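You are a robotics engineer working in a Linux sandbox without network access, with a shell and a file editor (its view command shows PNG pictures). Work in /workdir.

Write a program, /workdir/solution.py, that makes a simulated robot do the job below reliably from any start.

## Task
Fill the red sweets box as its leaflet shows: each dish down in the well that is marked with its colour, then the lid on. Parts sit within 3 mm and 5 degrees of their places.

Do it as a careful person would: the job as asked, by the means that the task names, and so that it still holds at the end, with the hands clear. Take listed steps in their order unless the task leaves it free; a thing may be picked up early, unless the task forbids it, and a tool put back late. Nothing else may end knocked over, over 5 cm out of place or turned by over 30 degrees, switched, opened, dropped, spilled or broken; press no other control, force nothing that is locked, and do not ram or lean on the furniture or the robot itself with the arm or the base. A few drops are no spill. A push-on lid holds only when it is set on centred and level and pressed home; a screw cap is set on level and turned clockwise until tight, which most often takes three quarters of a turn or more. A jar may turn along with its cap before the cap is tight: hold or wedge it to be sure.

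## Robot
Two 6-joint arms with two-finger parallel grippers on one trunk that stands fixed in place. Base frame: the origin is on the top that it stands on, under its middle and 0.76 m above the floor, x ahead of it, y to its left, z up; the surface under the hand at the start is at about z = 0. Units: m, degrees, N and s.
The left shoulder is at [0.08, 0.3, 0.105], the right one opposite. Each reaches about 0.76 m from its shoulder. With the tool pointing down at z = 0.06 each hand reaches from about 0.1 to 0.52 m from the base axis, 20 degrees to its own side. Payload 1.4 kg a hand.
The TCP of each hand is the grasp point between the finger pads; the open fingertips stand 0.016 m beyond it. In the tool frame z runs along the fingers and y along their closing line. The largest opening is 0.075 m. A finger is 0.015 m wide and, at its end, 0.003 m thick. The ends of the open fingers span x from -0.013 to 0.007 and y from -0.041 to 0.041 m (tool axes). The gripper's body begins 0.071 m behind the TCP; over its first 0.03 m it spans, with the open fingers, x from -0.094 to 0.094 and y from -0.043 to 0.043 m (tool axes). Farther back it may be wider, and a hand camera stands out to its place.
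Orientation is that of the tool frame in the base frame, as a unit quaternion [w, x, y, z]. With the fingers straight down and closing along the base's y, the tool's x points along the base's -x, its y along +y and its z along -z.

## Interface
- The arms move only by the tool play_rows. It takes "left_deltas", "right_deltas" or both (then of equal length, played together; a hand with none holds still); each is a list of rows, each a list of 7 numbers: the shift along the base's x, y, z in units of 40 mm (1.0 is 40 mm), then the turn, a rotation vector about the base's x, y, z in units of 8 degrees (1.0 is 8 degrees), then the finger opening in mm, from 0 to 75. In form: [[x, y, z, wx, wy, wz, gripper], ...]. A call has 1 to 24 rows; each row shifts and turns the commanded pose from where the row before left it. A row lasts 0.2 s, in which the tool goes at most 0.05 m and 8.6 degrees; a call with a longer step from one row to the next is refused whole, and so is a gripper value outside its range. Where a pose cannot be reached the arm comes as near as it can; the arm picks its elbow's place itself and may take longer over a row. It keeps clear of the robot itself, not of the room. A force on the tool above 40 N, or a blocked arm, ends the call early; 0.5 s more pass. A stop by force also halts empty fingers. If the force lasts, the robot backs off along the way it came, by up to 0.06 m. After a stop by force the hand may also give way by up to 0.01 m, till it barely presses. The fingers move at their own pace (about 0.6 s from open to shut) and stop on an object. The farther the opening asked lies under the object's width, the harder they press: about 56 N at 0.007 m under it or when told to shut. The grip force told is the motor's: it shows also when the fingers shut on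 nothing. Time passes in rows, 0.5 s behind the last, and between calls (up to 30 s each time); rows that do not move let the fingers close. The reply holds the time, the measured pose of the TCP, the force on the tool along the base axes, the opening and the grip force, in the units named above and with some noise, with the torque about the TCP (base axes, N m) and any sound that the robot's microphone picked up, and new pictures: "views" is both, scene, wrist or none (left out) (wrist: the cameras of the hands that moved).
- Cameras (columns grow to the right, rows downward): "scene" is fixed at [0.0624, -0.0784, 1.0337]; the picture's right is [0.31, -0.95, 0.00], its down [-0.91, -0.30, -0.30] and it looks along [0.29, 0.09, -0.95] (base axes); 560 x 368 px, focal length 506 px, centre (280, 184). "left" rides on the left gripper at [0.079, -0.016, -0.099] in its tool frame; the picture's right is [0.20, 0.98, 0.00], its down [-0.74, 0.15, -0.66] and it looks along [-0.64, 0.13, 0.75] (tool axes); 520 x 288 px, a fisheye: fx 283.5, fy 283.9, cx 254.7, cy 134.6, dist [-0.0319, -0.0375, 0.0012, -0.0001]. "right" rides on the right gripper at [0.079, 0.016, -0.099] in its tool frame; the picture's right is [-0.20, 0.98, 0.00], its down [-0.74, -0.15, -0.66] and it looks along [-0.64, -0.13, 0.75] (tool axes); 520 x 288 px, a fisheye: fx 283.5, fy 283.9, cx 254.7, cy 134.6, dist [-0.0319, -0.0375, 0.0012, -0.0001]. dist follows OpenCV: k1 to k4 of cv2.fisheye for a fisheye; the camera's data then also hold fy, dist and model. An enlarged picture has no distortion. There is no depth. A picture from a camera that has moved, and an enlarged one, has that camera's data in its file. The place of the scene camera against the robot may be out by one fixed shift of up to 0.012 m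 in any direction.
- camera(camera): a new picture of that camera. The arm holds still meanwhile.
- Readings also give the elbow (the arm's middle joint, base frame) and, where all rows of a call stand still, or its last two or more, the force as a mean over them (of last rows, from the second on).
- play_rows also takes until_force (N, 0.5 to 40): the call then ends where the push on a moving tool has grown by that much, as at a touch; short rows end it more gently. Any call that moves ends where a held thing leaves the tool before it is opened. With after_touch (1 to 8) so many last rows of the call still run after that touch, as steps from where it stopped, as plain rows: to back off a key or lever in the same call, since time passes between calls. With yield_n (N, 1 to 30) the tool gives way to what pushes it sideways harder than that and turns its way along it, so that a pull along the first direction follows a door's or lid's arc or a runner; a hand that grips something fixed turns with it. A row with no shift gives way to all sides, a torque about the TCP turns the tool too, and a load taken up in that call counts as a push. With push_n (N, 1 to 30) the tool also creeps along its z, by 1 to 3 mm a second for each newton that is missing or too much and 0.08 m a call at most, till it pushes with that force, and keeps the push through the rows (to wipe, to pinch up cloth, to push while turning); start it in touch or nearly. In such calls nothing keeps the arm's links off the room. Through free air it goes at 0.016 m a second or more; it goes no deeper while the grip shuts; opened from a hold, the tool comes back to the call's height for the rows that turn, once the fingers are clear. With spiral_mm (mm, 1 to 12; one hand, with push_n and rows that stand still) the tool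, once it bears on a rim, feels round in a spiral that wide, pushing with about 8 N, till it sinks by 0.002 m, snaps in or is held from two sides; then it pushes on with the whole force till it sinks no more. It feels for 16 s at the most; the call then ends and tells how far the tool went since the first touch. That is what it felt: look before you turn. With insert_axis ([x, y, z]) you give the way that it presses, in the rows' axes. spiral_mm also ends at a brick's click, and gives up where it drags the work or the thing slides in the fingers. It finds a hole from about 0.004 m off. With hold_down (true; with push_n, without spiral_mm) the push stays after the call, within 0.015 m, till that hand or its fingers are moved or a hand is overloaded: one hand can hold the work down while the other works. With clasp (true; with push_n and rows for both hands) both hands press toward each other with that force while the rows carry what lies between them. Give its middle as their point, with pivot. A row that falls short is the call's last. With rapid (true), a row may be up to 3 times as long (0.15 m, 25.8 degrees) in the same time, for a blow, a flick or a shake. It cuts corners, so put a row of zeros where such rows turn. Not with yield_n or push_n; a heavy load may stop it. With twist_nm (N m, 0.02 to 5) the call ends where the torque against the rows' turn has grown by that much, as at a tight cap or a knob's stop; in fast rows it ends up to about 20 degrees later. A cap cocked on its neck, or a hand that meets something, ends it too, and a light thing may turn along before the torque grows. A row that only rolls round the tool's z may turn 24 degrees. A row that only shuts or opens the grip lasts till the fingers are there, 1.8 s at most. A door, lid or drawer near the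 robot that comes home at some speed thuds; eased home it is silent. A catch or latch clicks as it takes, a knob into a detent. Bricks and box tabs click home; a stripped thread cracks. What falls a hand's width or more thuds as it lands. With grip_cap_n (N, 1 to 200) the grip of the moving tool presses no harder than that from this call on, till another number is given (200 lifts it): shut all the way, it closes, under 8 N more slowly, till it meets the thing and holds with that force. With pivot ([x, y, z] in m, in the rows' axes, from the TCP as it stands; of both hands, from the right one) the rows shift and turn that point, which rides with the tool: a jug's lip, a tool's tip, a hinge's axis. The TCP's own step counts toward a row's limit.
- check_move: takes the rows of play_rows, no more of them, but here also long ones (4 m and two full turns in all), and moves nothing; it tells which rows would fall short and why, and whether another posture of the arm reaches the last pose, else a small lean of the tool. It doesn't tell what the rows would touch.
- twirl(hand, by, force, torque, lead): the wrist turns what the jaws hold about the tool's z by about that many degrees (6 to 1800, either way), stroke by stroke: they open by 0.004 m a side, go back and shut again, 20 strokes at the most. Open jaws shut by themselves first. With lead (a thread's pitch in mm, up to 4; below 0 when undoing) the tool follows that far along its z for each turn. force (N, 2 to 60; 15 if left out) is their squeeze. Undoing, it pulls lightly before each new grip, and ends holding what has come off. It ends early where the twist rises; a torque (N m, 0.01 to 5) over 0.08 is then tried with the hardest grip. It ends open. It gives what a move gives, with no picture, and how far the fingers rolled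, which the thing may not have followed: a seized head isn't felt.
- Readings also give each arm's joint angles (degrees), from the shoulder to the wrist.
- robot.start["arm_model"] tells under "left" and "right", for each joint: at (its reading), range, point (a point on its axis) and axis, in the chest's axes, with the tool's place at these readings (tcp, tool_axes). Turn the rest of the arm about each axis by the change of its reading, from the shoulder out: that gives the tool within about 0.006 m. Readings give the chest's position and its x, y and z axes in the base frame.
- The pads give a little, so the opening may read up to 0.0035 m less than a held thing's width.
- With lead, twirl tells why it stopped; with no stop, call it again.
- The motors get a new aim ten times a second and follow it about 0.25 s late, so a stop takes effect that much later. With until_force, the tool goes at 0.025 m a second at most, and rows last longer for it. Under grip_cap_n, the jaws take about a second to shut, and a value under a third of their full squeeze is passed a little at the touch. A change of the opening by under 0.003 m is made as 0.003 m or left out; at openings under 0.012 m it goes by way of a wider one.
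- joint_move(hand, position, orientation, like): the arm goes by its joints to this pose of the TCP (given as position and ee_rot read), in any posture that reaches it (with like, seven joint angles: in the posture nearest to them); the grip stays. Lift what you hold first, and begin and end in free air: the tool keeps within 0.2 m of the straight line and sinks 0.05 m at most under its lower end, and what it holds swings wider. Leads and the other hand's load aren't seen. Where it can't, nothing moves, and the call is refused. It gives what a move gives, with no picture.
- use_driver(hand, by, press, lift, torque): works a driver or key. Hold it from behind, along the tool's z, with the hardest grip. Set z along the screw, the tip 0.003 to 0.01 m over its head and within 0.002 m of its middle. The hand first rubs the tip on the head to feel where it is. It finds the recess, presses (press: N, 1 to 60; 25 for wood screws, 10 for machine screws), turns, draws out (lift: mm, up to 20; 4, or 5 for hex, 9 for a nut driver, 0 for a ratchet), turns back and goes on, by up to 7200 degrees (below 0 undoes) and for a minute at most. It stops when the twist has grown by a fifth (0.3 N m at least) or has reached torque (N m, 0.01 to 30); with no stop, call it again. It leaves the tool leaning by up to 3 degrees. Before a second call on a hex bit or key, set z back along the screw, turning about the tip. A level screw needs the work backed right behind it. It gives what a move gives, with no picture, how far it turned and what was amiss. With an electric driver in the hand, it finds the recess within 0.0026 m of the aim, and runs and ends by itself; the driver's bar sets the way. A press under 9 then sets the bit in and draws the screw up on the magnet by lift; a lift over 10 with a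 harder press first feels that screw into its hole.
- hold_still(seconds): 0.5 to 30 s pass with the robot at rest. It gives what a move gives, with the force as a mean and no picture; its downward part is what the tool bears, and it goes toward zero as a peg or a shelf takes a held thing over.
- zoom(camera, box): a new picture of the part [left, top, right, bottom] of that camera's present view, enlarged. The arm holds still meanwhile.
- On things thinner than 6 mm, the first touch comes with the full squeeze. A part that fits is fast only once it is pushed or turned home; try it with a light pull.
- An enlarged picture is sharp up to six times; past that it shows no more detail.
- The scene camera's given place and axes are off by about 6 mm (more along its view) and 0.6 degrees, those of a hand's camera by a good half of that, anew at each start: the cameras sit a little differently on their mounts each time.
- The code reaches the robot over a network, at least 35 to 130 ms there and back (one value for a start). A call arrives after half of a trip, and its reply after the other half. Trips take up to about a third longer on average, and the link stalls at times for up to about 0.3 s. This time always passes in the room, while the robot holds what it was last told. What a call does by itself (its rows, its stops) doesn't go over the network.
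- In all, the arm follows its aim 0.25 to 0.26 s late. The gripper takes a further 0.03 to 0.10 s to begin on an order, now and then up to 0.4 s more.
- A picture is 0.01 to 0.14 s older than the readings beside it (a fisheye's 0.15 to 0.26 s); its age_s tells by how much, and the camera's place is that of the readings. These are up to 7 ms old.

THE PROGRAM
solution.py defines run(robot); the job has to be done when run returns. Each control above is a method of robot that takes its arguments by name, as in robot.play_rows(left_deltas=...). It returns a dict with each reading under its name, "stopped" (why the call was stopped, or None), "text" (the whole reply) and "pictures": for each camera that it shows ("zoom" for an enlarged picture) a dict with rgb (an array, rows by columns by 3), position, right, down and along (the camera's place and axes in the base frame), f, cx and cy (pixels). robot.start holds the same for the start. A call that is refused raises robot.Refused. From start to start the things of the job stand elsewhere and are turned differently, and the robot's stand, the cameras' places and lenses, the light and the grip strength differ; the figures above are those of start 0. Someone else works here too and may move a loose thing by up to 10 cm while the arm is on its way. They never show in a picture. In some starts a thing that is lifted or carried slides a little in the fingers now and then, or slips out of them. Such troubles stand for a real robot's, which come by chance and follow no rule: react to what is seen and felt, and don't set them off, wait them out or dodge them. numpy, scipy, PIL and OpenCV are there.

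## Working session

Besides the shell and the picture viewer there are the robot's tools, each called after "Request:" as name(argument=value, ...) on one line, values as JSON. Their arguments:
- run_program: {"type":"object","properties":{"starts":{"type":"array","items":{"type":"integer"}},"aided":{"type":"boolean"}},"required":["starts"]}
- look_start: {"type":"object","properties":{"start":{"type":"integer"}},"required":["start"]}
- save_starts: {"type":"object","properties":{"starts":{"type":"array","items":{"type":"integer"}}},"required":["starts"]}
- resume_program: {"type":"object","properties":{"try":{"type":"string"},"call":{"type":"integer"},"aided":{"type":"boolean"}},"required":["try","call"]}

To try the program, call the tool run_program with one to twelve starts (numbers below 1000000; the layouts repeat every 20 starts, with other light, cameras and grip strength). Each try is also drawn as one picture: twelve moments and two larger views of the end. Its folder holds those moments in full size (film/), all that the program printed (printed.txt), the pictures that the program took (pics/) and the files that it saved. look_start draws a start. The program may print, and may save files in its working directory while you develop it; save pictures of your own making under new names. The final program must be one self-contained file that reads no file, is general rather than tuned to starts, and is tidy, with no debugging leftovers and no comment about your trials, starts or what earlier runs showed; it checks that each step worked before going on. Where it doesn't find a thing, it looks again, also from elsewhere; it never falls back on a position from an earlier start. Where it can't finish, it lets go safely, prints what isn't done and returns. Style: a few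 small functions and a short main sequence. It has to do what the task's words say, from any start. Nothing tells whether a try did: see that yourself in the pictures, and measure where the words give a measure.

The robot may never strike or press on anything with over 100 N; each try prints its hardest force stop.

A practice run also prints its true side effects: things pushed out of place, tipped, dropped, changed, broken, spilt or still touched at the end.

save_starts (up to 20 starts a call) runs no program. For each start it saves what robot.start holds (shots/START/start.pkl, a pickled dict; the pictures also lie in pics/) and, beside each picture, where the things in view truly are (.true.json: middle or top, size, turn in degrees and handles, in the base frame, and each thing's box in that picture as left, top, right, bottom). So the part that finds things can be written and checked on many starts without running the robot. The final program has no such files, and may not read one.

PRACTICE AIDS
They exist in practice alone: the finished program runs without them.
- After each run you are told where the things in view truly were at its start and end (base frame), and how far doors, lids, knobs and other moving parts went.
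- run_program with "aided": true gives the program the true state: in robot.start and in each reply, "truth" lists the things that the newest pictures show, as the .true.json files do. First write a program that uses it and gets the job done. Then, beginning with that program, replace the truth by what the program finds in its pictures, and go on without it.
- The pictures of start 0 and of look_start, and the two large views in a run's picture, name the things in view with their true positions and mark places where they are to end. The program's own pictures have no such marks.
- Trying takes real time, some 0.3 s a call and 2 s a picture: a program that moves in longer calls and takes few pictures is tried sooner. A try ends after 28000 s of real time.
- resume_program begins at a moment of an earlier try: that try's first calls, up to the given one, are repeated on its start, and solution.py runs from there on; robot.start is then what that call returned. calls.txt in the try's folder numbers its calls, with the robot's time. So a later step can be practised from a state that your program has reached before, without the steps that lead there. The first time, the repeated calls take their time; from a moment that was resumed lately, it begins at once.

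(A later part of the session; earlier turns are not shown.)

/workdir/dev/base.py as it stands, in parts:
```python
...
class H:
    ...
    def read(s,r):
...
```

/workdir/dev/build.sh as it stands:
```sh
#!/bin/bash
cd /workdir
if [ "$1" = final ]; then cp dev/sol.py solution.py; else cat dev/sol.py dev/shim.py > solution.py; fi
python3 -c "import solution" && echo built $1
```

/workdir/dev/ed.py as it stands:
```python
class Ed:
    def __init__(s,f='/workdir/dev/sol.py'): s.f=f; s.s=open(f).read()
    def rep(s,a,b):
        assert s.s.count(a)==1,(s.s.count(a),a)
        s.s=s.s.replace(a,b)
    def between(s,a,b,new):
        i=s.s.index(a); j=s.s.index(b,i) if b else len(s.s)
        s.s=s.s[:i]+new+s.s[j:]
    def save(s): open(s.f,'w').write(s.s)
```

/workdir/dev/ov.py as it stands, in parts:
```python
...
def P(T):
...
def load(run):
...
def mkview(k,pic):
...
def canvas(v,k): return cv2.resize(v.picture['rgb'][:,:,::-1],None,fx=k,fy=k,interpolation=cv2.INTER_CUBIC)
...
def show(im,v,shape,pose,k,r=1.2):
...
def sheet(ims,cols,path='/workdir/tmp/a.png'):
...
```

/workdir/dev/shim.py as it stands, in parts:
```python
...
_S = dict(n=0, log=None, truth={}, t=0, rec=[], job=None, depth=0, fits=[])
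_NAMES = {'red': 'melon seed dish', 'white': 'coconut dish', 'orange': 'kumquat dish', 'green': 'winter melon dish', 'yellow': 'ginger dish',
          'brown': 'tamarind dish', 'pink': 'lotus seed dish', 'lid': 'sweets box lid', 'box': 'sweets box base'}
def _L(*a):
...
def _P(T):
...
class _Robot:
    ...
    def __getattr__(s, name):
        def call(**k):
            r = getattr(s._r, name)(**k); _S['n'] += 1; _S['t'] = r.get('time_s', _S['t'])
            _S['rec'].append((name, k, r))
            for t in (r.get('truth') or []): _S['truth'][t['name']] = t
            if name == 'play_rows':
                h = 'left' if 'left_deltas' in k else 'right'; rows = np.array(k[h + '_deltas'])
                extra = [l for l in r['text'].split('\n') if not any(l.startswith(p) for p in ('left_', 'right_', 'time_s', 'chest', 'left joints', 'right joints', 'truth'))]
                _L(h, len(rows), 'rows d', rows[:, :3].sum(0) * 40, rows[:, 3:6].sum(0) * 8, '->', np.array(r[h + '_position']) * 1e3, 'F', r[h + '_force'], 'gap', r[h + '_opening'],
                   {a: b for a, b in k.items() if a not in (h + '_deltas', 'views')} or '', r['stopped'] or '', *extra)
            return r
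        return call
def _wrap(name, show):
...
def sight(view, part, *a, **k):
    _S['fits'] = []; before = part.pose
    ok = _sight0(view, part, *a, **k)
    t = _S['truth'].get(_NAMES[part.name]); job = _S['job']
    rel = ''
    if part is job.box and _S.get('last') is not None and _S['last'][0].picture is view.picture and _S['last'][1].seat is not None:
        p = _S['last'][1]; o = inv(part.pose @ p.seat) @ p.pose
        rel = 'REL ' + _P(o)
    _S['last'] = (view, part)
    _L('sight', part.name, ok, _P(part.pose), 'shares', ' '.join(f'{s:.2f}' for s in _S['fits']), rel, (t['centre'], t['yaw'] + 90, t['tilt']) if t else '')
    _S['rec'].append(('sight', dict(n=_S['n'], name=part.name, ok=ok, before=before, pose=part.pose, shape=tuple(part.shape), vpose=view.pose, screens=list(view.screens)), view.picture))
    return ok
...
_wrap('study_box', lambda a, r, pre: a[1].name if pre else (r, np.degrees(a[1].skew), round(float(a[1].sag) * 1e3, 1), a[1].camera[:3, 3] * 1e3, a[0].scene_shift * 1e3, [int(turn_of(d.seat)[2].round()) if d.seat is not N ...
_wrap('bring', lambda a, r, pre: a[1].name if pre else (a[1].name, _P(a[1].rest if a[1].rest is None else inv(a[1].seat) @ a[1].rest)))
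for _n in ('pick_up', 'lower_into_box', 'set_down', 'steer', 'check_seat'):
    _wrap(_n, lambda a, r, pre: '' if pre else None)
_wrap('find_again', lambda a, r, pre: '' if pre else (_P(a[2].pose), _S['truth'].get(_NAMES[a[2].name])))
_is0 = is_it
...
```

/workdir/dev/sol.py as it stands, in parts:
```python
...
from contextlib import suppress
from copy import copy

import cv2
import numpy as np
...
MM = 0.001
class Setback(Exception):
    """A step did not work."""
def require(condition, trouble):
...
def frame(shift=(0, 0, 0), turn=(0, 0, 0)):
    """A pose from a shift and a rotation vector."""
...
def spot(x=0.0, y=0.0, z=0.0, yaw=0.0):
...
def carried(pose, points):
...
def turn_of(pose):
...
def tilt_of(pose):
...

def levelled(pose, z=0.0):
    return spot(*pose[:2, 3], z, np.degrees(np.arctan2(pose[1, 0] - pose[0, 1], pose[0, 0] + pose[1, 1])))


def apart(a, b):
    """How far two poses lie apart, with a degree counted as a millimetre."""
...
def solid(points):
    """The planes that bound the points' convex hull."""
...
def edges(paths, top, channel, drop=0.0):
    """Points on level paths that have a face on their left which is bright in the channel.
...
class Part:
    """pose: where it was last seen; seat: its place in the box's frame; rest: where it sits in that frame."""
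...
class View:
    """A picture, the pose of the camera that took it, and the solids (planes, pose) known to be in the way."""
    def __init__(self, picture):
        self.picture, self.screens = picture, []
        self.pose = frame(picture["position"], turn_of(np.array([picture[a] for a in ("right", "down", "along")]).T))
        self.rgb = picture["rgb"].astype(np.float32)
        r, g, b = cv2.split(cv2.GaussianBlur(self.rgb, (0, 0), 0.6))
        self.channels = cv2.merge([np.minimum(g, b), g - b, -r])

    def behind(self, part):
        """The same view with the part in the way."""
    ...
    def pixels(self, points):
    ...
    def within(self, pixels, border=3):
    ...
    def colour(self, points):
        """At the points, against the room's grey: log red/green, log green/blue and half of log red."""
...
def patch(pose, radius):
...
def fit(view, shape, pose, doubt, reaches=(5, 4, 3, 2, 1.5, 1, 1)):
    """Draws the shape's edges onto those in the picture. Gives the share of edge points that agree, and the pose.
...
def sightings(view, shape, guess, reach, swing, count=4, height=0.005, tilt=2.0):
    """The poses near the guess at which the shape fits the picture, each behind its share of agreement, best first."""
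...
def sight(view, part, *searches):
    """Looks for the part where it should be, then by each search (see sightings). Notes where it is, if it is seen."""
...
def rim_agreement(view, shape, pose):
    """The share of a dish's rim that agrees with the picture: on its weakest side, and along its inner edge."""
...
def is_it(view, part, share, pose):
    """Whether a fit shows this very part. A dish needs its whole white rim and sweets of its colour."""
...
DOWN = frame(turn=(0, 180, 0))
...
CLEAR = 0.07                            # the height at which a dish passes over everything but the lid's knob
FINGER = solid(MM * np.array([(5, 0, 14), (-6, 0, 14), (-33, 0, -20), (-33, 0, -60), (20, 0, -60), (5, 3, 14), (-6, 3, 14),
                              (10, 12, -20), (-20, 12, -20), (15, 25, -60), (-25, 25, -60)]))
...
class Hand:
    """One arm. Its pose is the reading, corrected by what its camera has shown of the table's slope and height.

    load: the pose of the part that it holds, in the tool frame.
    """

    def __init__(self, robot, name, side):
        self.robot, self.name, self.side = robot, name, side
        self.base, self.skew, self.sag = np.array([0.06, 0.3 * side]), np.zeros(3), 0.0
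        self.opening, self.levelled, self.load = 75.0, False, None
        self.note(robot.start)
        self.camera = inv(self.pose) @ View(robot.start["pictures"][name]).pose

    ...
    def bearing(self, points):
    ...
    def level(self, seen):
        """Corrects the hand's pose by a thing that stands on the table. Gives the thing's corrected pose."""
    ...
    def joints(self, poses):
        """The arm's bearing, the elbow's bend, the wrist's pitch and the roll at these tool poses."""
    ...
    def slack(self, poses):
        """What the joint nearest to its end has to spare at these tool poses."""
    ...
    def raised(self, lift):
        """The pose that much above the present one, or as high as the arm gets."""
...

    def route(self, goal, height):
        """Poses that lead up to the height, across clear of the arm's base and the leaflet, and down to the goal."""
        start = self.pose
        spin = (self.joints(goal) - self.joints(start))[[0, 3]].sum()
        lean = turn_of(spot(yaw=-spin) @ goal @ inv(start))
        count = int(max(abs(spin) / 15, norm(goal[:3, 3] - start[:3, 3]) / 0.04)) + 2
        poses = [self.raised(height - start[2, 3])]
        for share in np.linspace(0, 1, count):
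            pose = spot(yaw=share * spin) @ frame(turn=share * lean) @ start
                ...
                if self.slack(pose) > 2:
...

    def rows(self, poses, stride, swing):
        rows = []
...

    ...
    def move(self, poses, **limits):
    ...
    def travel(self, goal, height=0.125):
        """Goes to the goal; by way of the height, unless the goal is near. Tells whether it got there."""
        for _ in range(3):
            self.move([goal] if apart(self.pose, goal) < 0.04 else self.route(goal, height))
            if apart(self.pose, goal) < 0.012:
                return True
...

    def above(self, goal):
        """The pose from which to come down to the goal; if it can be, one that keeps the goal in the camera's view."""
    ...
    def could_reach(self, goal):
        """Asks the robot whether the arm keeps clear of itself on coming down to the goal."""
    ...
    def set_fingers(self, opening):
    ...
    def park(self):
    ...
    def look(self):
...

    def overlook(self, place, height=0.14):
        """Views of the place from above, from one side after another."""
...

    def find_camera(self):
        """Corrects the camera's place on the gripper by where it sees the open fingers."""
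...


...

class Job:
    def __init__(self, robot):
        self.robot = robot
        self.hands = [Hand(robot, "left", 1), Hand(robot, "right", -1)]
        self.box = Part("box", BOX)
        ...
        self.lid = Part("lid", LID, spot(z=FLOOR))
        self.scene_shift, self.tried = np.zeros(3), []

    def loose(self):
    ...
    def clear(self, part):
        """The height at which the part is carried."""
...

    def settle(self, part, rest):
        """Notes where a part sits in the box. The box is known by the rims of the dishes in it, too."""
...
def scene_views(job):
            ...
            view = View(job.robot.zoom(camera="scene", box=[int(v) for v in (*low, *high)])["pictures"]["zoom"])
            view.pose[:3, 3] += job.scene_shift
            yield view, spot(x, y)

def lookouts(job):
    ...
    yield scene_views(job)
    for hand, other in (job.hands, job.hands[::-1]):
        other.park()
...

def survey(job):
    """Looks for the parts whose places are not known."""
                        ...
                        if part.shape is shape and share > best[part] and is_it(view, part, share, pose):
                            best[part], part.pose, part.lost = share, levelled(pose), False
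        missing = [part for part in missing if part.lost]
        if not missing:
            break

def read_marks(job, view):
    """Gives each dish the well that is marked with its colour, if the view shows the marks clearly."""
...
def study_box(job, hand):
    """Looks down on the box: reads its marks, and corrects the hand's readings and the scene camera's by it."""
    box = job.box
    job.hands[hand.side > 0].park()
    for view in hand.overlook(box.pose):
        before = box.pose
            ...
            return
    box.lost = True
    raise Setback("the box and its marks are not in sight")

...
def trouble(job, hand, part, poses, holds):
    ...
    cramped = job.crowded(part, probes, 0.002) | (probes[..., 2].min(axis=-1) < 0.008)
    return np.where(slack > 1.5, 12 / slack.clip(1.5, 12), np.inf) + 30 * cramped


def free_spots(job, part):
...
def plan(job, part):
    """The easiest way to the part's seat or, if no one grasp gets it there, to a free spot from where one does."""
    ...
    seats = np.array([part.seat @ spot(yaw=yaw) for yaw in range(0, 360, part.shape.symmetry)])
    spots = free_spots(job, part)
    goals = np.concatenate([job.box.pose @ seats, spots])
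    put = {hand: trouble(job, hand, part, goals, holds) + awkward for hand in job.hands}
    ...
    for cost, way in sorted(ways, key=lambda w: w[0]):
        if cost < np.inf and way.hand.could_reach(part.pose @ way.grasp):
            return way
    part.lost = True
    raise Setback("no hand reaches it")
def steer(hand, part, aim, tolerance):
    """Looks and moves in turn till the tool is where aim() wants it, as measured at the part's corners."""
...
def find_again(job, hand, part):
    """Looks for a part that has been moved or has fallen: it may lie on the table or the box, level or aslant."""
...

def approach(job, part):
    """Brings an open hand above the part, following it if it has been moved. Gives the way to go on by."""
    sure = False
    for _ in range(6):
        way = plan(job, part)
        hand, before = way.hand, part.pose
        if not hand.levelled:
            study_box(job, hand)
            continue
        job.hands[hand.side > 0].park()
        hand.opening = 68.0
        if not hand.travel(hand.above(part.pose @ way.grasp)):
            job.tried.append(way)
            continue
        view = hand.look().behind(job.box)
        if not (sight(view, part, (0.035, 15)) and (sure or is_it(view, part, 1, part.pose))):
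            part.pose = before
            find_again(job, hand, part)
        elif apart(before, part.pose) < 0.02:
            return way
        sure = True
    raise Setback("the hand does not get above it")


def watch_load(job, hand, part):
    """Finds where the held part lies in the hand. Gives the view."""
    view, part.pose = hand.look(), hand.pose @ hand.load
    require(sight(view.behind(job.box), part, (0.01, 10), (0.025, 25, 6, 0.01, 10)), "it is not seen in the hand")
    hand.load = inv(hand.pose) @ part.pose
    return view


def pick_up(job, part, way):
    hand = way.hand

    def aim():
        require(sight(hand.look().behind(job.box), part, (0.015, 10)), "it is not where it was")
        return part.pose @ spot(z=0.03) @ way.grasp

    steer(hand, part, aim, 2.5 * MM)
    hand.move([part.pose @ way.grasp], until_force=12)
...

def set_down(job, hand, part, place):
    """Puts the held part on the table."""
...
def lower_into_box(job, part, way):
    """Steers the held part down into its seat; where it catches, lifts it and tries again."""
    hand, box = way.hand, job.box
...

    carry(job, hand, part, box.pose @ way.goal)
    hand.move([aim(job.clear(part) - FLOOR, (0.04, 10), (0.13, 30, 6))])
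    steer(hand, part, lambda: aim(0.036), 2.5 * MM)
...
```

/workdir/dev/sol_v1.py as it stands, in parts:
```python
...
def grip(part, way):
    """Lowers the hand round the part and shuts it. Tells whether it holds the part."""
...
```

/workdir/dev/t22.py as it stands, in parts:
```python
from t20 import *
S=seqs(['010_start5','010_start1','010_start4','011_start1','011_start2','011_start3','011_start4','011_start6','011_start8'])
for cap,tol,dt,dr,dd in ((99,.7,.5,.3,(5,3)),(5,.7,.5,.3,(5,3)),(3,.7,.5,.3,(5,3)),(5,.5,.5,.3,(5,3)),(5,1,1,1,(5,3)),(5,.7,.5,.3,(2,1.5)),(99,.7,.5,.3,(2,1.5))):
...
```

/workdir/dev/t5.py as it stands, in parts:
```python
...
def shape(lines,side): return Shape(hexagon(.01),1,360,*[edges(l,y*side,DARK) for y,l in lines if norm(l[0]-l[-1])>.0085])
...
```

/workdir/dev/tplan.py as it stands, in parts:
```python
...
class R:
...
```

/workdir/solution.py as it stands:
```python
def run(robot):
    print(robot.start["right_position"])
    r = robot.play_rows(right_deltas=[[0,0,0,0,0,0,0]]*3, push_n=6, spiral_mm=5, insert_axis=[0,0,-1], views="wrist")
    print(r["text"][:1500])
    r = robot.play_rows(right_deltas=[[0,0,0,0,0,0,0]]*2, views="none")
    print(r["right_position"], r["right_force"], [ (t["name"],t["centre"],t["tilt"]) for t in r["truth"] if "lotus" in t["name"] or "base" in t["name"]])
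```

```bash
cd /workdir/dev; cat > t23.py <<'EOF'
from ev import *
rec=[r for r in load('011_start8') if r[0]!='sight']; ims=[]
part=Part('white',OUTER_DISH); g=spot(.163,-.003,0,40)
allr=load('011_start8')
for i,(name,a,r) in enumerate(rec[:88]):
    if name not in('zoom','camera'): continue
    k=list(r['pictures'])[0]; v=View(r['pictures'][k])
    if k in('left','right'):
        s=[x for x in allr if x[0]=='sight' and x[1]['n']==i][0]; v=mkview(s[1],s[2])
    if k!='scene' and v.within(v.pixels(g[:3,3]),20) and i>2:
        s,p=sightings(v,OUTER_DISH,g,.04,8,3,.01,5)[0]
        rim = part.shape.edges[part.shape.edges[:, 5] > 0]
        print(i,k,round(s,2),P(p),is_it(v,part,s,p),np.round(rim_agreement(v,OUTER_DISH,p),2).tolist(),v.colour(patch(p@spot(z=.027),.015)).round(2).tolist(),v.colour(carried(p, rim[:, :3] - np.c_[rim[:, 3:5], 0 * rim[:, 0]] * RIM / 2)).round(2).tolist())
        im=show(canvas(v,1),v,OUTER_DISH,p,1,.7); cv2.putText(im,str(i),(5,20),0,.7,(0,255,255),2); ims.append(cv2.resize(im,None,fx=520/im.shape[1],fy=520/im.shape[1],interpolation=cv2.INTER_AREA))
sheet(ims[:9],3)
EOF
python3 t23.py | cut -c1-250; sed -n '/bring white/,/survey/p' ../runs/011_start8/log.txt | cut -c1-150 | head
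```

```text
7 zoom 0.81 (158.7,-17.9,2.7 yaw 40.2 tilt -0.6,0.7) False [0.69, 0.65] [-0.019999999552965164, 0.0, 0.10999999940395355] [-0.019999999552965164, -0.009999999776482582, 0.1599999964237213]
8 zoom 0.77 (158.5,-17.3,3.0 yaw 39.8 tilt -0.7,0.6) False [0.68, 0.65] [-0.009999999776482582, -0.019999999552965164, 0.09000000357627869] [-0.019999999552965164, -0.029999999329447746, 0.12999999523162842]
18 zoom 0.39 (160.7,43.9,-2.0 yaw 26.3 tilt 0.3,-0.3) False [0.0, 0.36] [-0.009999999776482582, -0.05000000074505806, -0.10000000149011612] [-0.029999999329447746, -0.05000000074505806, -0.029999999329447746]
19 zoom 0.49 (158.4,46.4,-0.8 yaw 26.5 tilt 0.0,2.3) False [0.08, 0.49] [-0.0, -0.07000000029802322, -0.07999999821186066] [-0.019999999552965164, -0.05999999865889549, -0.019999999552965164]
29 left 0.87 (157.2,-26.3,-0.9 yaw 43.0 tilt 1.2,0.8) False [0.12, 0.77] [-0.009999999776482582, -0.05999999865889549, 0.10000000149011612] [-0.019999999552965164, -0.05999999865889549, 0.11999999731779099]
33 left 0.94 (157.8,-16.8,8.4 yaw 41.9 tilt -1.5,5.2) True [0.67, 0.83] [-0.009999999776482582, -0.05000000074505806, 0.10000000149011612] [-0.009999999776482582, -0.07000000029802322, 0.14000000059604645]
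37 left 0.98 (159.5,-26.4,-10.1 yaw 42.9 tilt 1.2,2.8) False [0.25, 0.63] [-0.009999999776482582, -0.05000000074505806, 0.07000000029802322] [-0.019999999552965164, -0.07000000029802322, 0.11999999731779099]
41 left 0.88 (161.4,-28.0,-6.2 yaw 42.4 tilt -0.2,3.5) False [0.0, 0.52] [-0.009999999776482582, -0.03999999910593033, 0.07999999821186066] [-0.019999999552965164, -0.05999999865889549, 0.12999999523162842]
45 left 0.88 (162.0,-32.6,-6.6 yaw 42.1 tilt -0.6,2.9) False [0.0, 0.31] [-0.019999999552965164, -0.05000000074505806, 0.10999999940395355] [-0.009999999776482582, -0.05000000074505806, 0.15000000596046448]
61 right 0.89 (158.7,-6.5,4.7 yaw 42.4 tilt 2.0,-1.3) False [1.0, 1.0] [9.0, 9.0, 9.0] [9.0, 9.0, 9.0]
65 right 0.89 (158.5,-6.7,4.3 yaw 42.5 tilt 1.3,-0.9) False [0.71, 0.89] [9.0, 9.0, 9.0] [-0.019999999552965164, -0.05999999865889549, 0.17000000178813934]
69 right 0.88 (159.8,-5.7,0.2 yaw 42.6 tilt 0.2,-0.7) False [0.0, 0.95] [9.0, 9.0, 9.0] [-0.019999999552965164, -0.07000000029802322, 0.1599999964237213]
73 right 0.98 (156.4,-8.0,1.9 yaw 42.9 tilt 0.9,-0.1) True [0.9, 0.94] [-0.009999999776482582, -0.03999999910593033, 0.07999999821186066] [-0.009999999776482582, -0.05999999865889549, 0.15000000596046448]
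77 right 0.99 (153.2,-9.9,2.6 yaw 42.8 tilt 0.9,0.5) True [0.93, 0.96] [-0.019999999552965164, -0.029999999329447746, 0.07999999821186066] [-0.019999999552965164, -0.03999999910593033, 0.15000000596046448]
[117 177s] > bring white
    [118 182s] left 24 rows d [-187.1  387.9   50. ] [-1.5  8.4 85.3] -> [196.1 446.5 143.8] F [0.9, 0.2, 0.2] gap 0.0655  
    [119 184s] left 5 rows d [-74.7   4.8   0. ] [-0.8  0.2 12.2] -> [120.8 451.2 143.9] F [0.7, 0.9, 0.8] gap 0.0655  
    [129 193s] left 18 rows d [ 239.2 -111.2    9.3] [ -0.2  -0.6 -70.1] -> [359.8 338.7 154.2] F [0.3, -0.3, 0.0] gap 0.0655  
    [130 197s] right 18 rows d [239.9 111.5  10.9] [-0.1  0.  70.3] -> [ 359.1 -338.2  150.9] F [-1.4, 0.4, -0.1] gap 0.075  
    [140 207s] right 18 rows d [-239.1 -111.8  -10.9] [  0.1   0.1 -70.1] -> [ 120.9 -450.7  139.9] F [0.7, -1.5, 1.2] gap 0.075  
    [141 210s] left 21 rows d [-248.  -231.9   -1. ] [  9.2  11.1 -76. ] -> [213.7 191.7 150. ] F [-1.6, 0.6, -1.3] gap 0.0655   left hand out of reac
    [142 211s] left 11 rows d [-101.9  -84.9    3.2] [  6.1   3.3 -29.2] -> [214.7 191.  150.6] F [-1.0, 1.1, -1.0] gap 0.0655   left hand out of reac
    [143 212s] left 11 rows d [-102.9  -84.2    2.6] [  6.    3.2 -29.2] -> [215.1 190.8 151.3] F [0.2, -0.2, 0.2] gap 0.0655   left hand out of reach
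  [144 212s] < survey box(354.6,-0.8,0.7 yaw 1.7 tilt 0.3,-0.4) white(165.5,-8.2,0.0 yaw 42.2 tilt 0.0,0.0) orange(259.6,202.5,0.0 yaw -12.1 tilt 0.0,
```

View /workdir/tmp/a.png

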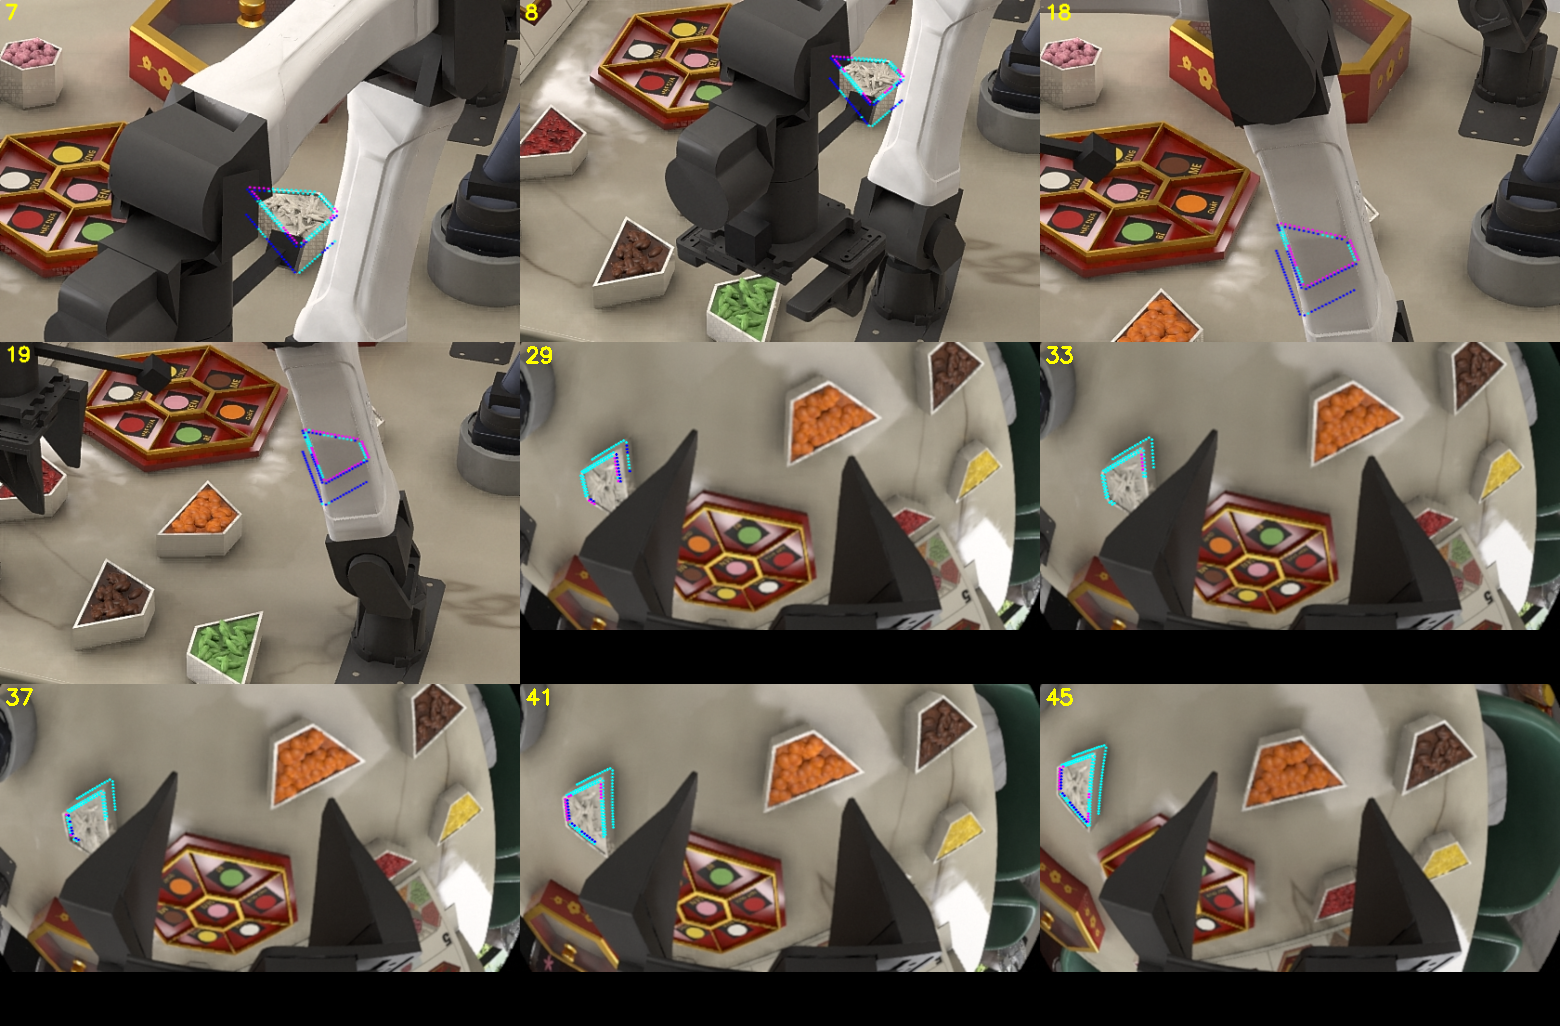

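```bash
cd /workdir/dev; cp sol.py sol_v2.py; cat > /tmp/e2.py <<'EOF'
import sys; sys.path.insert(0,'/workdir/dev')
from ed import *
e=Ed()
e.rep('''def levelled(pose, z=0.0):''','''def between(a, b, share):
    step = inv(a) @ b
    return a @ frame(share * step[:3, 3], share * turn_of(step))


def levelled(pose, z=0.0):''')
e.rep('''        self.picture, self.screens = picture, []
''','''        self.picture, self.screens, self.from_scene = picture, [], False
''')
e.rep('''FINGER = solid(''','''# Shifts along the arm and outward swings of the fingers that may bring a pose into reach, the slightest first.
EASINGS = np.array([frame((shift, 0, 0), (0, -swing, 0)) for shift, swing in sorted(
    product(np.arange(-12, 6) / 100, range(0, 50, 2)), key=lambda e: 100 * abs(e[0]) + e[1])])
FINGER = solid(''')
e.rep('from copy import copy\n','from copy import copy\nfrom itertools import product\n')
e.rep('''    load: the pose of the part that it holds, in the tool frame.
''','''    load: the pose of the part that it holds, in the tool frame; looks: over how many pictures that is the mean.
''')
e.rep('self.opening, self.levelled, self.load = 75.0, False, None','self.opening, self.levelled, self.load, self.looks = 75.0, False, None, 0')
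e.between('    def route(self','    def rows(self','''    def eased(self, pose):
        """The nearest pose that is in easy reach and clear of the arm's base."""
        x, y, z = pose[:3, 3]
        here = spot(x, y, z, np.degrees(self.bearing(pose[:3, 3])))
        poses = here @ spot(max(0.2 - norm((x, y) - self.base), 0)) @ EASINGS @ inv(here) @ pose
        return poses[np.argmax((self.slack(poses) > 2) & (norm(poses[:, :2, 3] - self.base, axis=1) > 0.195))]

    def route(self, goal, height):
        """Poses that lead up to the height, across clear of the arm's base and the leaflet, and down to the goal."""
        start = self.pose
        spin = (self.joints(goal) - self.joints(start))[[0, 3]].sum()
        lean = turn_of(spot(yaw=-spin) @ goal @ inv(start))
        count = int(max(abs(spin) / 15, norm(goal[:3, 3] - start[:3, 3]) / 0.04)) + 2
        poses = [self.raised(height - start[2, 3])]
        for share in np.linspace(0, 1, count):
            pose = spot(yaw=share * spin) @ frame(turn=share * lean) @ start
            x, y, _ = start[:3, 3] + share * (goal - start)[:3, 3]
            pose[:3, 3] = min(x, 0.43), y, height
            poses.append(self.eased(pose))
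        return [*poses, goal]

''')
e.between('    def overlook(self','    def find_camera','''    def overlook(self, place, height=0.14, turns=(0, 60, -60, 100, -100)):
        """Views of the place from above, from one side after another."""
        ahead = np.degrees(self.bearing(place[:3, 3]))
        for turn in turns:
            pose = self.eased(spot(*place[:2, 3], height, ahead + turn) @ frame((-0.065, 0, 0), (0, -10, 0)) @ DOWN)
            if self.slack(pose) > 2:
                self.travel(pose, height)
                yield self.look()

''')
e.rep('''class Job:
    def __init__''','''class Job:
    """rough: the poses that only the scene camera has seen; tried: the ways begun for the present part."""

    def __init__''')
e.rep('''        self.scene_shift, self.tried = np.zeros(3), []
''','''        self.scene_shift, self.rough, self.tried = np.zeros(3), {}, []

    def make_room(self, hand):
        self.hands[hand.side > 0].park()
''')
e.rep('''    def settle(self, part, rest):''','''    def confirm(self, part):
        """A hand's camera has seen the part. The first time, that tells how far the scene camera is out."""
        shift = (part.pose - self.rough.pop(part, part.pose))[:3, 3] * (1, 1, 0)
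        if not self.scene_shift.any() and norm(shift) < 0.045:
            self.scene_shift = shift
            for other in self.rough:
                other.pose = frame(shift) @ other.pose

    def settle(self, part, rest):''')
e.rep('''            view.pose[:3, 3] += job.scene_shift
''','''            view.pose, view.from_scene = frame(job.scene_shift) @ view.pose, True
''')
e.between('    for hand, other in (job.hands, job.hands[::-1]):','def survey','''    for turn, hand in product((0, 80, -80), job.hands):
        job.make_room(hand)
        for y, x in product((0, 0.17, 0.34), (0.17, 0.3, 0.43)):
            place = spot(x, y * hand.side)
            yield [(view, place) for view in hand.overlook(place, turns=[turn])]


''')
e.rep('''                            best[part], part.pose, part.lost = share, levelled(pose), False
''','''                            best[part], part.pose, part.lost = share, levelled(pose), False
                            if view.from_scene:
                                job.rough[part] = part.pose
''')
e.between('''    job.hands[hand.side > 0].park()
    for view in hand.overlook(box.pose):''','''    box.lost = True
    raise Setback("the box and''','''    job.make_room(hand)
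    for view in hand.overlook(box.pose):
        if sight(view, box, (0.05, 10, 4, 0.01, 4), (0.13, 30, 6, 0.01, 4)):
            if job.dishes[0].seat is None:
                read_marks(job, view)
            box.pose = hand.level(box.pose)
            job.confirm(box)
            if job.dishes[0].seat is not None:
                return
''')
e.rep('''    return np.where(slack > 1.5, 12 / slack.clip(1.5, 12), np.inf) + 30 * cramped
''','''    return np.where(slack > 1.5, 12 / slack.clip(1.5, 12), np.inf) + 30 * cramped + np.abs(hand.joints(tools)[3]) / 120
''')
e.rep('''    spots = free_spots(job, part)
    goals''','''    spots = np.array([place for place in free_spots(job, part) if apart(part.pose, place) > 0.04])
    goals''')
e.rep('''        if cost < np.inf and way.hand.could_reach(part.pose @ way.grasp):
            return way
''','''        if cost < np.inf:
            job.make_room(way.hand)
            if way.hand.could_reach(part.pose @ way.grasp):
                return way
''')
e.between('def approach(job','def set_down(','''def approach(job, part):
    """Brings an open hand above the part, following it if it has been moved. Gives the way to go on by."""
    sure = False
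    for _ in range(8):
        way = plan(job, part)
        hand, before = way.hand, part.pose
        if not hand.levelled:
            study_box(job, hand)
            continue
        hand.opening = 68.0
        if not hand.travel(hand.above(part.pose @ way.grasp)):
            job.tried.append(way)
            continue
        view = hand.look().behind(job.box)
        seen = sight(view, part, (0.045, 15))
        if seen and apart(before, part.pose) > 0.02:
            sure = False
        elif seen and (sure or is_it(view, part, 1, part.pose)):
            job.confirm(part)
            return way
        else:
            find_again(job, hand, part)
            sure = True
    raise Setback("the hand does not get above it")


def watch_load(job, hand, part):
    """Finds where the held part lies in the hand: the mean of the first looks since it last slid. Gives the view."""
    view, part.pose = hand.look(), hand.pose @ hand.load
    share, pose = fit(view.behind(job.box), part.shape, part.pose, (MM, MM, MM, 1, 1, 1), (2, 1.5, 1))
    hand.looks = hand.looks + 1 if share > 0.7 and apart(pose, part.pose) < MM else 1
    if hand.looks <= 5:
        require(sight(view.behind(job.box), part, (0.01, 10), (0.025, 25, 6, 0.01, 10)), "it is not seen in the hand")
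        hand.load = between(hand.load, inv(hand.pose) @ part.pose, 1 / hand.looks)
        part.pose = hand.pose @ hand.load
    return view


def pick_up(job, part, way):
    hand = way.hand

    def aim():
        require(sight(hand.look().behind(job.box), part, (0.015, 10)), "it is not where it was")
        top = part.pose @ spot(z=part.shape.height)
        if tilt_of(top) < 5:
            part.pose = levelled(top, top[2, 3] - part.shape.height)
        return part.pose @ spot(z=0.03) @ way.grasp

    steer(hand, part, aim, 2.5 * MM)
    hand.move([part.pose @ way.grasp], until_force=12)
    require(apart(hand.pose, part.pose @ way.grasp) < 0.008, "the fingers do not get round it")
    hand.set_fingers(0)
    require(abs(hand.gap - part.shape.grip[1]) < 0.008, "the fingers missed it")
    hand.load, hand.looks = inv(hand.pose) @ part.pose, 0
    hand.move([hand.raised(max(job.clear(part) - part.pose[2, 3], 0.04))])
    watch_load(job, hand, part)


def carry(job, hand, part, place):
    """Takes the held part to above the place, higher where the way leads over the lid's knob. Tells if it got there."""
    goal = spot(z=job.clear(part) - place[2, 3]) @ place @ inv(hand.load)
    passing = min(norm(pose[:2, 3] - job.lid.pose[:2, 3]) for pose in hand.route(goal, goal[2, 3]))
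    over_knob = part is not job.lid and passing < norm(part.corners, axis=1).max() + 0.04
    return hand.travel(goal, goal[2, 3] + 0.025 * over_knob)


''')
e.rep('''    """Steers the held part down into its seat; where it catches, lifts it and tries again."""''','''    """Steers the held part down into its seat; where it catches, lifts it and tries a little to each side."""''')
e.rep('''    carry(job, hand, part, box.pose @ way.goal)
''','''    require(carry(job, hand, part, box.pose @ way.goal), "the hand does not get above the box")
''')
e.rep('''    for _ in range(3):
        steer(hand, part, lambda: aim(0.015), 1.0 * MM)
''','''    for x, y in ((0, 0), (0, 0), (2.5, 0), (-2.5, 0), (0, 2.5), (0, -2.5)):
        steer(hand, part, lambda: aim(0.015) @ spot(x * MM, y * MM), 1.0 * MM)
''')
e.save()
EOF
python3 /tmp/e2.py; cat tplan.py
```

```text
from sol import *
import pickle,json,glob,time,sys
NAMES = {'red': 'melon seed dish', 'white': 'coconut dish', 'orange': 'kumquat dish', 'green': 'winter melon dish', 'yellow': 'ginger dish','brown': 'tamarind dish', 'pink': 'lotus seed dish', 'lid': 'sweets box lid', 'box': 'sweets box base'}
class R:
    def __init__(s,st): s.start=st
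    def check_move(s,**k): 
        assert len(list(k.values())[0])<=24
        return {'text':''}
for s in range(20):
    st=pickle.load(open(f'../shots/{s}/start.pkl','rb')); th={}
    for f in glob.glob(f'../shots/{s}/pics/*.true.json'):
        for t in json.load(open(f))['things']: th[t['name']]=t
    job=Job(R(st))
    for p in job.loose():
        t=th.get(NAMES[p.name]); p.pose=spot(*t['centre'][:2],0,t['yaw']+90) if t else spot(.18,.36); p.lost=False
    for d,w in zip(job.dishes,(1,0,3,2,5,4,6)): d.seat=WELLS[w]
    out=[];t0=time.time()
    for p in (*job.dishes,job.lid):
        o=p.name[:2]+':'
        for i in range(3):
            try: w=plan(job,p)
            except Setback: o+='NONE';break
            g=job.box.pose@w.goal if w.direct else w.goal
            h=np.array([w.grasp])
            o+=f"{w.hand.name[0].upper()}{np.degrees(np.arcsin(w.grasp[2,0])):.0f}[{trouble(job,w.hand,p,p.pose,h)[0,0]:.0f},{trouble(job,w.hand,p,g,h)[0,0]:.0f}]"
            if w.direct: job.settle(p,w.goal);break
            p.pose=w.goal;o+=f"({g[0,3]:.2f},{g[1,3]:.2f})"
        out.append(o)
    print(s,*out,f'{time.time()-t0:.1f}s')
```

```bash
cd /workdir/dev; python3 - <<'EOF'
s=open('tplan.py').read()
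s=s.replace("    job=Job(R(st))\n","    job=Job(R(st)); job.make_room=lambda h:None\n")
s=s.replace("""            if w.direct: job.settle""","""            H=w.hand; rec=[]
            def trav(goal,height):
                r=H.route(goal,height); rec.extend(r); H.pose=goal
            H.travel=trav; H.pose=spot(0.12, 0.45 * H.side, 0.14, 70 * H.side) @ DOWN
            trav(H.above(p.pose@w.grasp),.125); e=min(H.slack(np.array(rec))); rec.clear()
            H.pose=spot(z=job.clear(p))@p.pose@w.grasp; H.load=inv(w.grasp); carry(job,H,p,g); r=np.array(rec)
            tl=max(tilt_of(x@H.load) for x in r); sp=sum(norm(turn_of(inv(a)@b)) for a,b in zip(r,r[1:])); low=min(carried(x@H.load,p.corners)[:,2].min() for x in r)
            if tl>4 or sp>150 or min(e,H.slack(r).min())<1: o+=f"<tilt{tl:.0f} spin{sp:.0f} sl{e:.0f},{H.slack(r).min():.0f} low{low*1e3:.0f}>"
            if w.direct: job.settle""")
open('tplan.py','w').write(s)
EOF
python3 tplan.py | sed 's/\[[0-9],[0-9]\]//g'
```

```text
0 re:L-10 wh:R-20 or:L-0<tilt0 spin188 sl3,4 low70> gr:L-0 ye:L30 br:L-10 pi:R-10 li:R-20 2.0s
1 re:L-10 wh:L-20 or:L10(0.21,0.15)L-0 gr:L10<tilt0 spin240 sl7,8 low70> ye:L30 br:L-10 pi:R-10 li:R-20 2.1s
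2 re:L-10 wh:L-20 or:L-0 gr:L-0 ye:L10(0.21,0.10)R-10 br:L-10 pi:R-10 li:R-20 2.5s
3 re:L10<tilt0 spin220 sl7,2 low70> wh:L-0 or:L-10 gr:L-0 ye:L-10 br:L10 pi:R-10 li:R-10 1.6s
4 re:L-10 wh:L-20 or:L-0<tilt0 spin163 sl7,9 low70> gr:L10<tilt0 spin237 sl7,7 low70> ye:L30 br:L-10 pi:R-10 li:R-20 2.1s
5 re:L-10 wh:L-20 or:L-0<tilt0 spin191 sl3,3 low70> gr:L-0 ye:L30 br:L-10 pi:R-10 li:R-20 1.8s
6 re:L-10 wh:R-20 or:L-0<tilt0 spin188 sl3,4 low70> gr:L10 ye:L10(0.21,0.10)R-10 br:L-10 pi:R-10 li:R-20 2.3s
7 re:L-10 wh:L10(0.25,0.25)L-20 or:L-0<tilt0 spin181 sl7,9 low70> gr:L10<tilt0 spin171 sl5,10 low70> ye:L30 br:L-10 pi:R-10 li:R-20 2.2s
8 re:L-10 wh:L-20 or:L-0<tilt0 spin168 sl7,9 low70> gr:L-0 ye:L30 br:L-10 pi:R-10 li:R-20 2.0s
9 re:L-10 wh:L-0(0.18,0.05)R-20 or:L-0<tilt0 spin191 sl4,6 low70> gr:L10 ye:L30 br:L-10 pi:R-10 li:R-20 2.3s
10 re:L10<tilt0 spin210 sl7,5 low70> wh:L-0 or:L-0 gr:L-0 ye:L-0(0.42,0.30)L-0 br:L10 pi:L20 li:R-10 1.9s
11 re:L-10 wh:L-20 or:L-0<tilt0 spin183 sl6,7 low70> gr:L10<tilt0 spin240 sl7,8 low70> ye:L20 br:L-10 pi:R-10 li:R-20 2.3s
12 re:L-10 wh:L-20 or:L-0<tilt0 spin175 sl7,9 low70> gr:L-0 ye:L20 br:L-10 pi:R-10 li:R-20 1.7s
13 re:L-10 wh:R-20 or:L-0<tilt0 spin182 sl5,6 low70> gr:L10<tilt0 spin227 sl7,8 low70> ye:L10(0.21,0.10)R-10 br:L-10 pi:R-10 li:R-20 2.2s
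14 re:L-10 wh:R-20 or:L-0<tilt0 spin152 sl7,9 low70> gr:L10<tilt0 spin159 sl7,6 low70> ye:L30 br:L-10 pi:R-10 li:R-20 1.8s
15 re:L-10 wh:L-20 or:L-0<tilt0 spin174 sl7,9 low70> gr:L10 ye:L30 br:L-10 pi:R-10 li:R-20 1.7s
16 re:L-10 wh:L-20 or:L-0<tilt0 spin179 sl7,9 low70> gr:L10<tilt0 spin240 sl7,8 low70> ye:L30 br:L-0(0.18,0.10)R10<tilt0 spin180 sl7,2 low70> pi:R-10 li:R-20 2.3s
17 re:L-10 wh:L-20 or:L-0<tilt0 spin174 sl7,9 low70> gr:L10<tilt0 spin156 sl5,10 low70> ye:L30 br:L-10 pi:R-10 li:R-20 1.9s
18 re:L-10 wh:L10(0.18,0.10)R-20 or:L-0 gr:L-0 ye:L30 br:L10(0.18,0.10)R10<tilt0 spin180 sl7,2 low70> pi:R-10 li:R-20 2.1s
19 re:L-10 wh:L-20 or:L-0<tilt0 spin175 sl4,4 low70> gr:L10<tilt0 spin215 sl7,10 low70> ye:L30(0.21,0.10)R-10 br:L-10 pi:R-10 li:R-20 1.9s
```

```bash
cd /workdir; python3 - <<'EOF'
s=open('dev/shim.py').read()
s=s.replace("_wrap('find_again'","_wrap('watch_load', lambda a, r, pre: None if pre or a[1].looks != 1 else 'reset ' + _P(a[2].pose))\n_wrap('find_again'")
s=s.replace("    _S['last'] = (view, part)\n","    _S['last'] = (view, part)\n")
s=s.replace("""    if part is job.box and _S.get('last') is not None and _S['last'][0].picture is view.picture and _S['last'][1].seat is not None:
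        p = _S['last'][1]; o = inv(part.pose @ p.seat) @ p.pose
        rel = 'REL ' + _P(o)""","""    p = _S.get('part')
    if part is job.box and p is not None and p.seat is not None and norm((p.pose - part.pose)[:2, 3]) < .12:
        tp = _S['truth'].get(_NAMES[p.name])
        rel = 'REL ' + _P(inv(part.pose @ p.seat) @ p.pose) + (f" {tp['centre']} t{tp['tilt']}" if tp else '')""")
s=s.replace("_wrap('bring', lambda a, r, pre: a[1].name if pre","_wrap('bring', lambda a, r, pre: _S.__setitem__('part', a[1]) or a[1].name if pre")
s=s.replace(".round(2).tolist())\n    return ok",".astype(float).round(2).tolist())\n    return ok")
s=s.replace("""*extra)""","""*[x[:150] for x in extra])""")
s=s.replace("""            return r
        return call""","""            if name == 'check_move' and 'short' in r['text']: _L('check', r['text'][:130])
            return r
        return call""")
open('dev/shim.py','w').write(s)
EOF
dev/build.sh
cat > dev/sum.sh <<'EOF'
#!/bin/bash
# short account of runs
for r in /workdir/runs/$1*; do echo "== $(basename $r): reach $(grep -c 'out of reach' $r/log.txt) checks $(grep -c '] check ' $r/log.txt) descents $(grep -c "until_force': 10" $r/log.txt) resets $(grep -c 'watch_load reset' $r/log.txt) picks $(grep -c '> pick_up' $r/log.txt)"; grep -E "SETBACK bring|find_again|Error" $r/log.txt | grep -v "> find" | sed 's/^ *//' | cut -c1-${2:-130} | head -12; done
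EOF
chmod +x dev/sum.sh
```

```text
built
```

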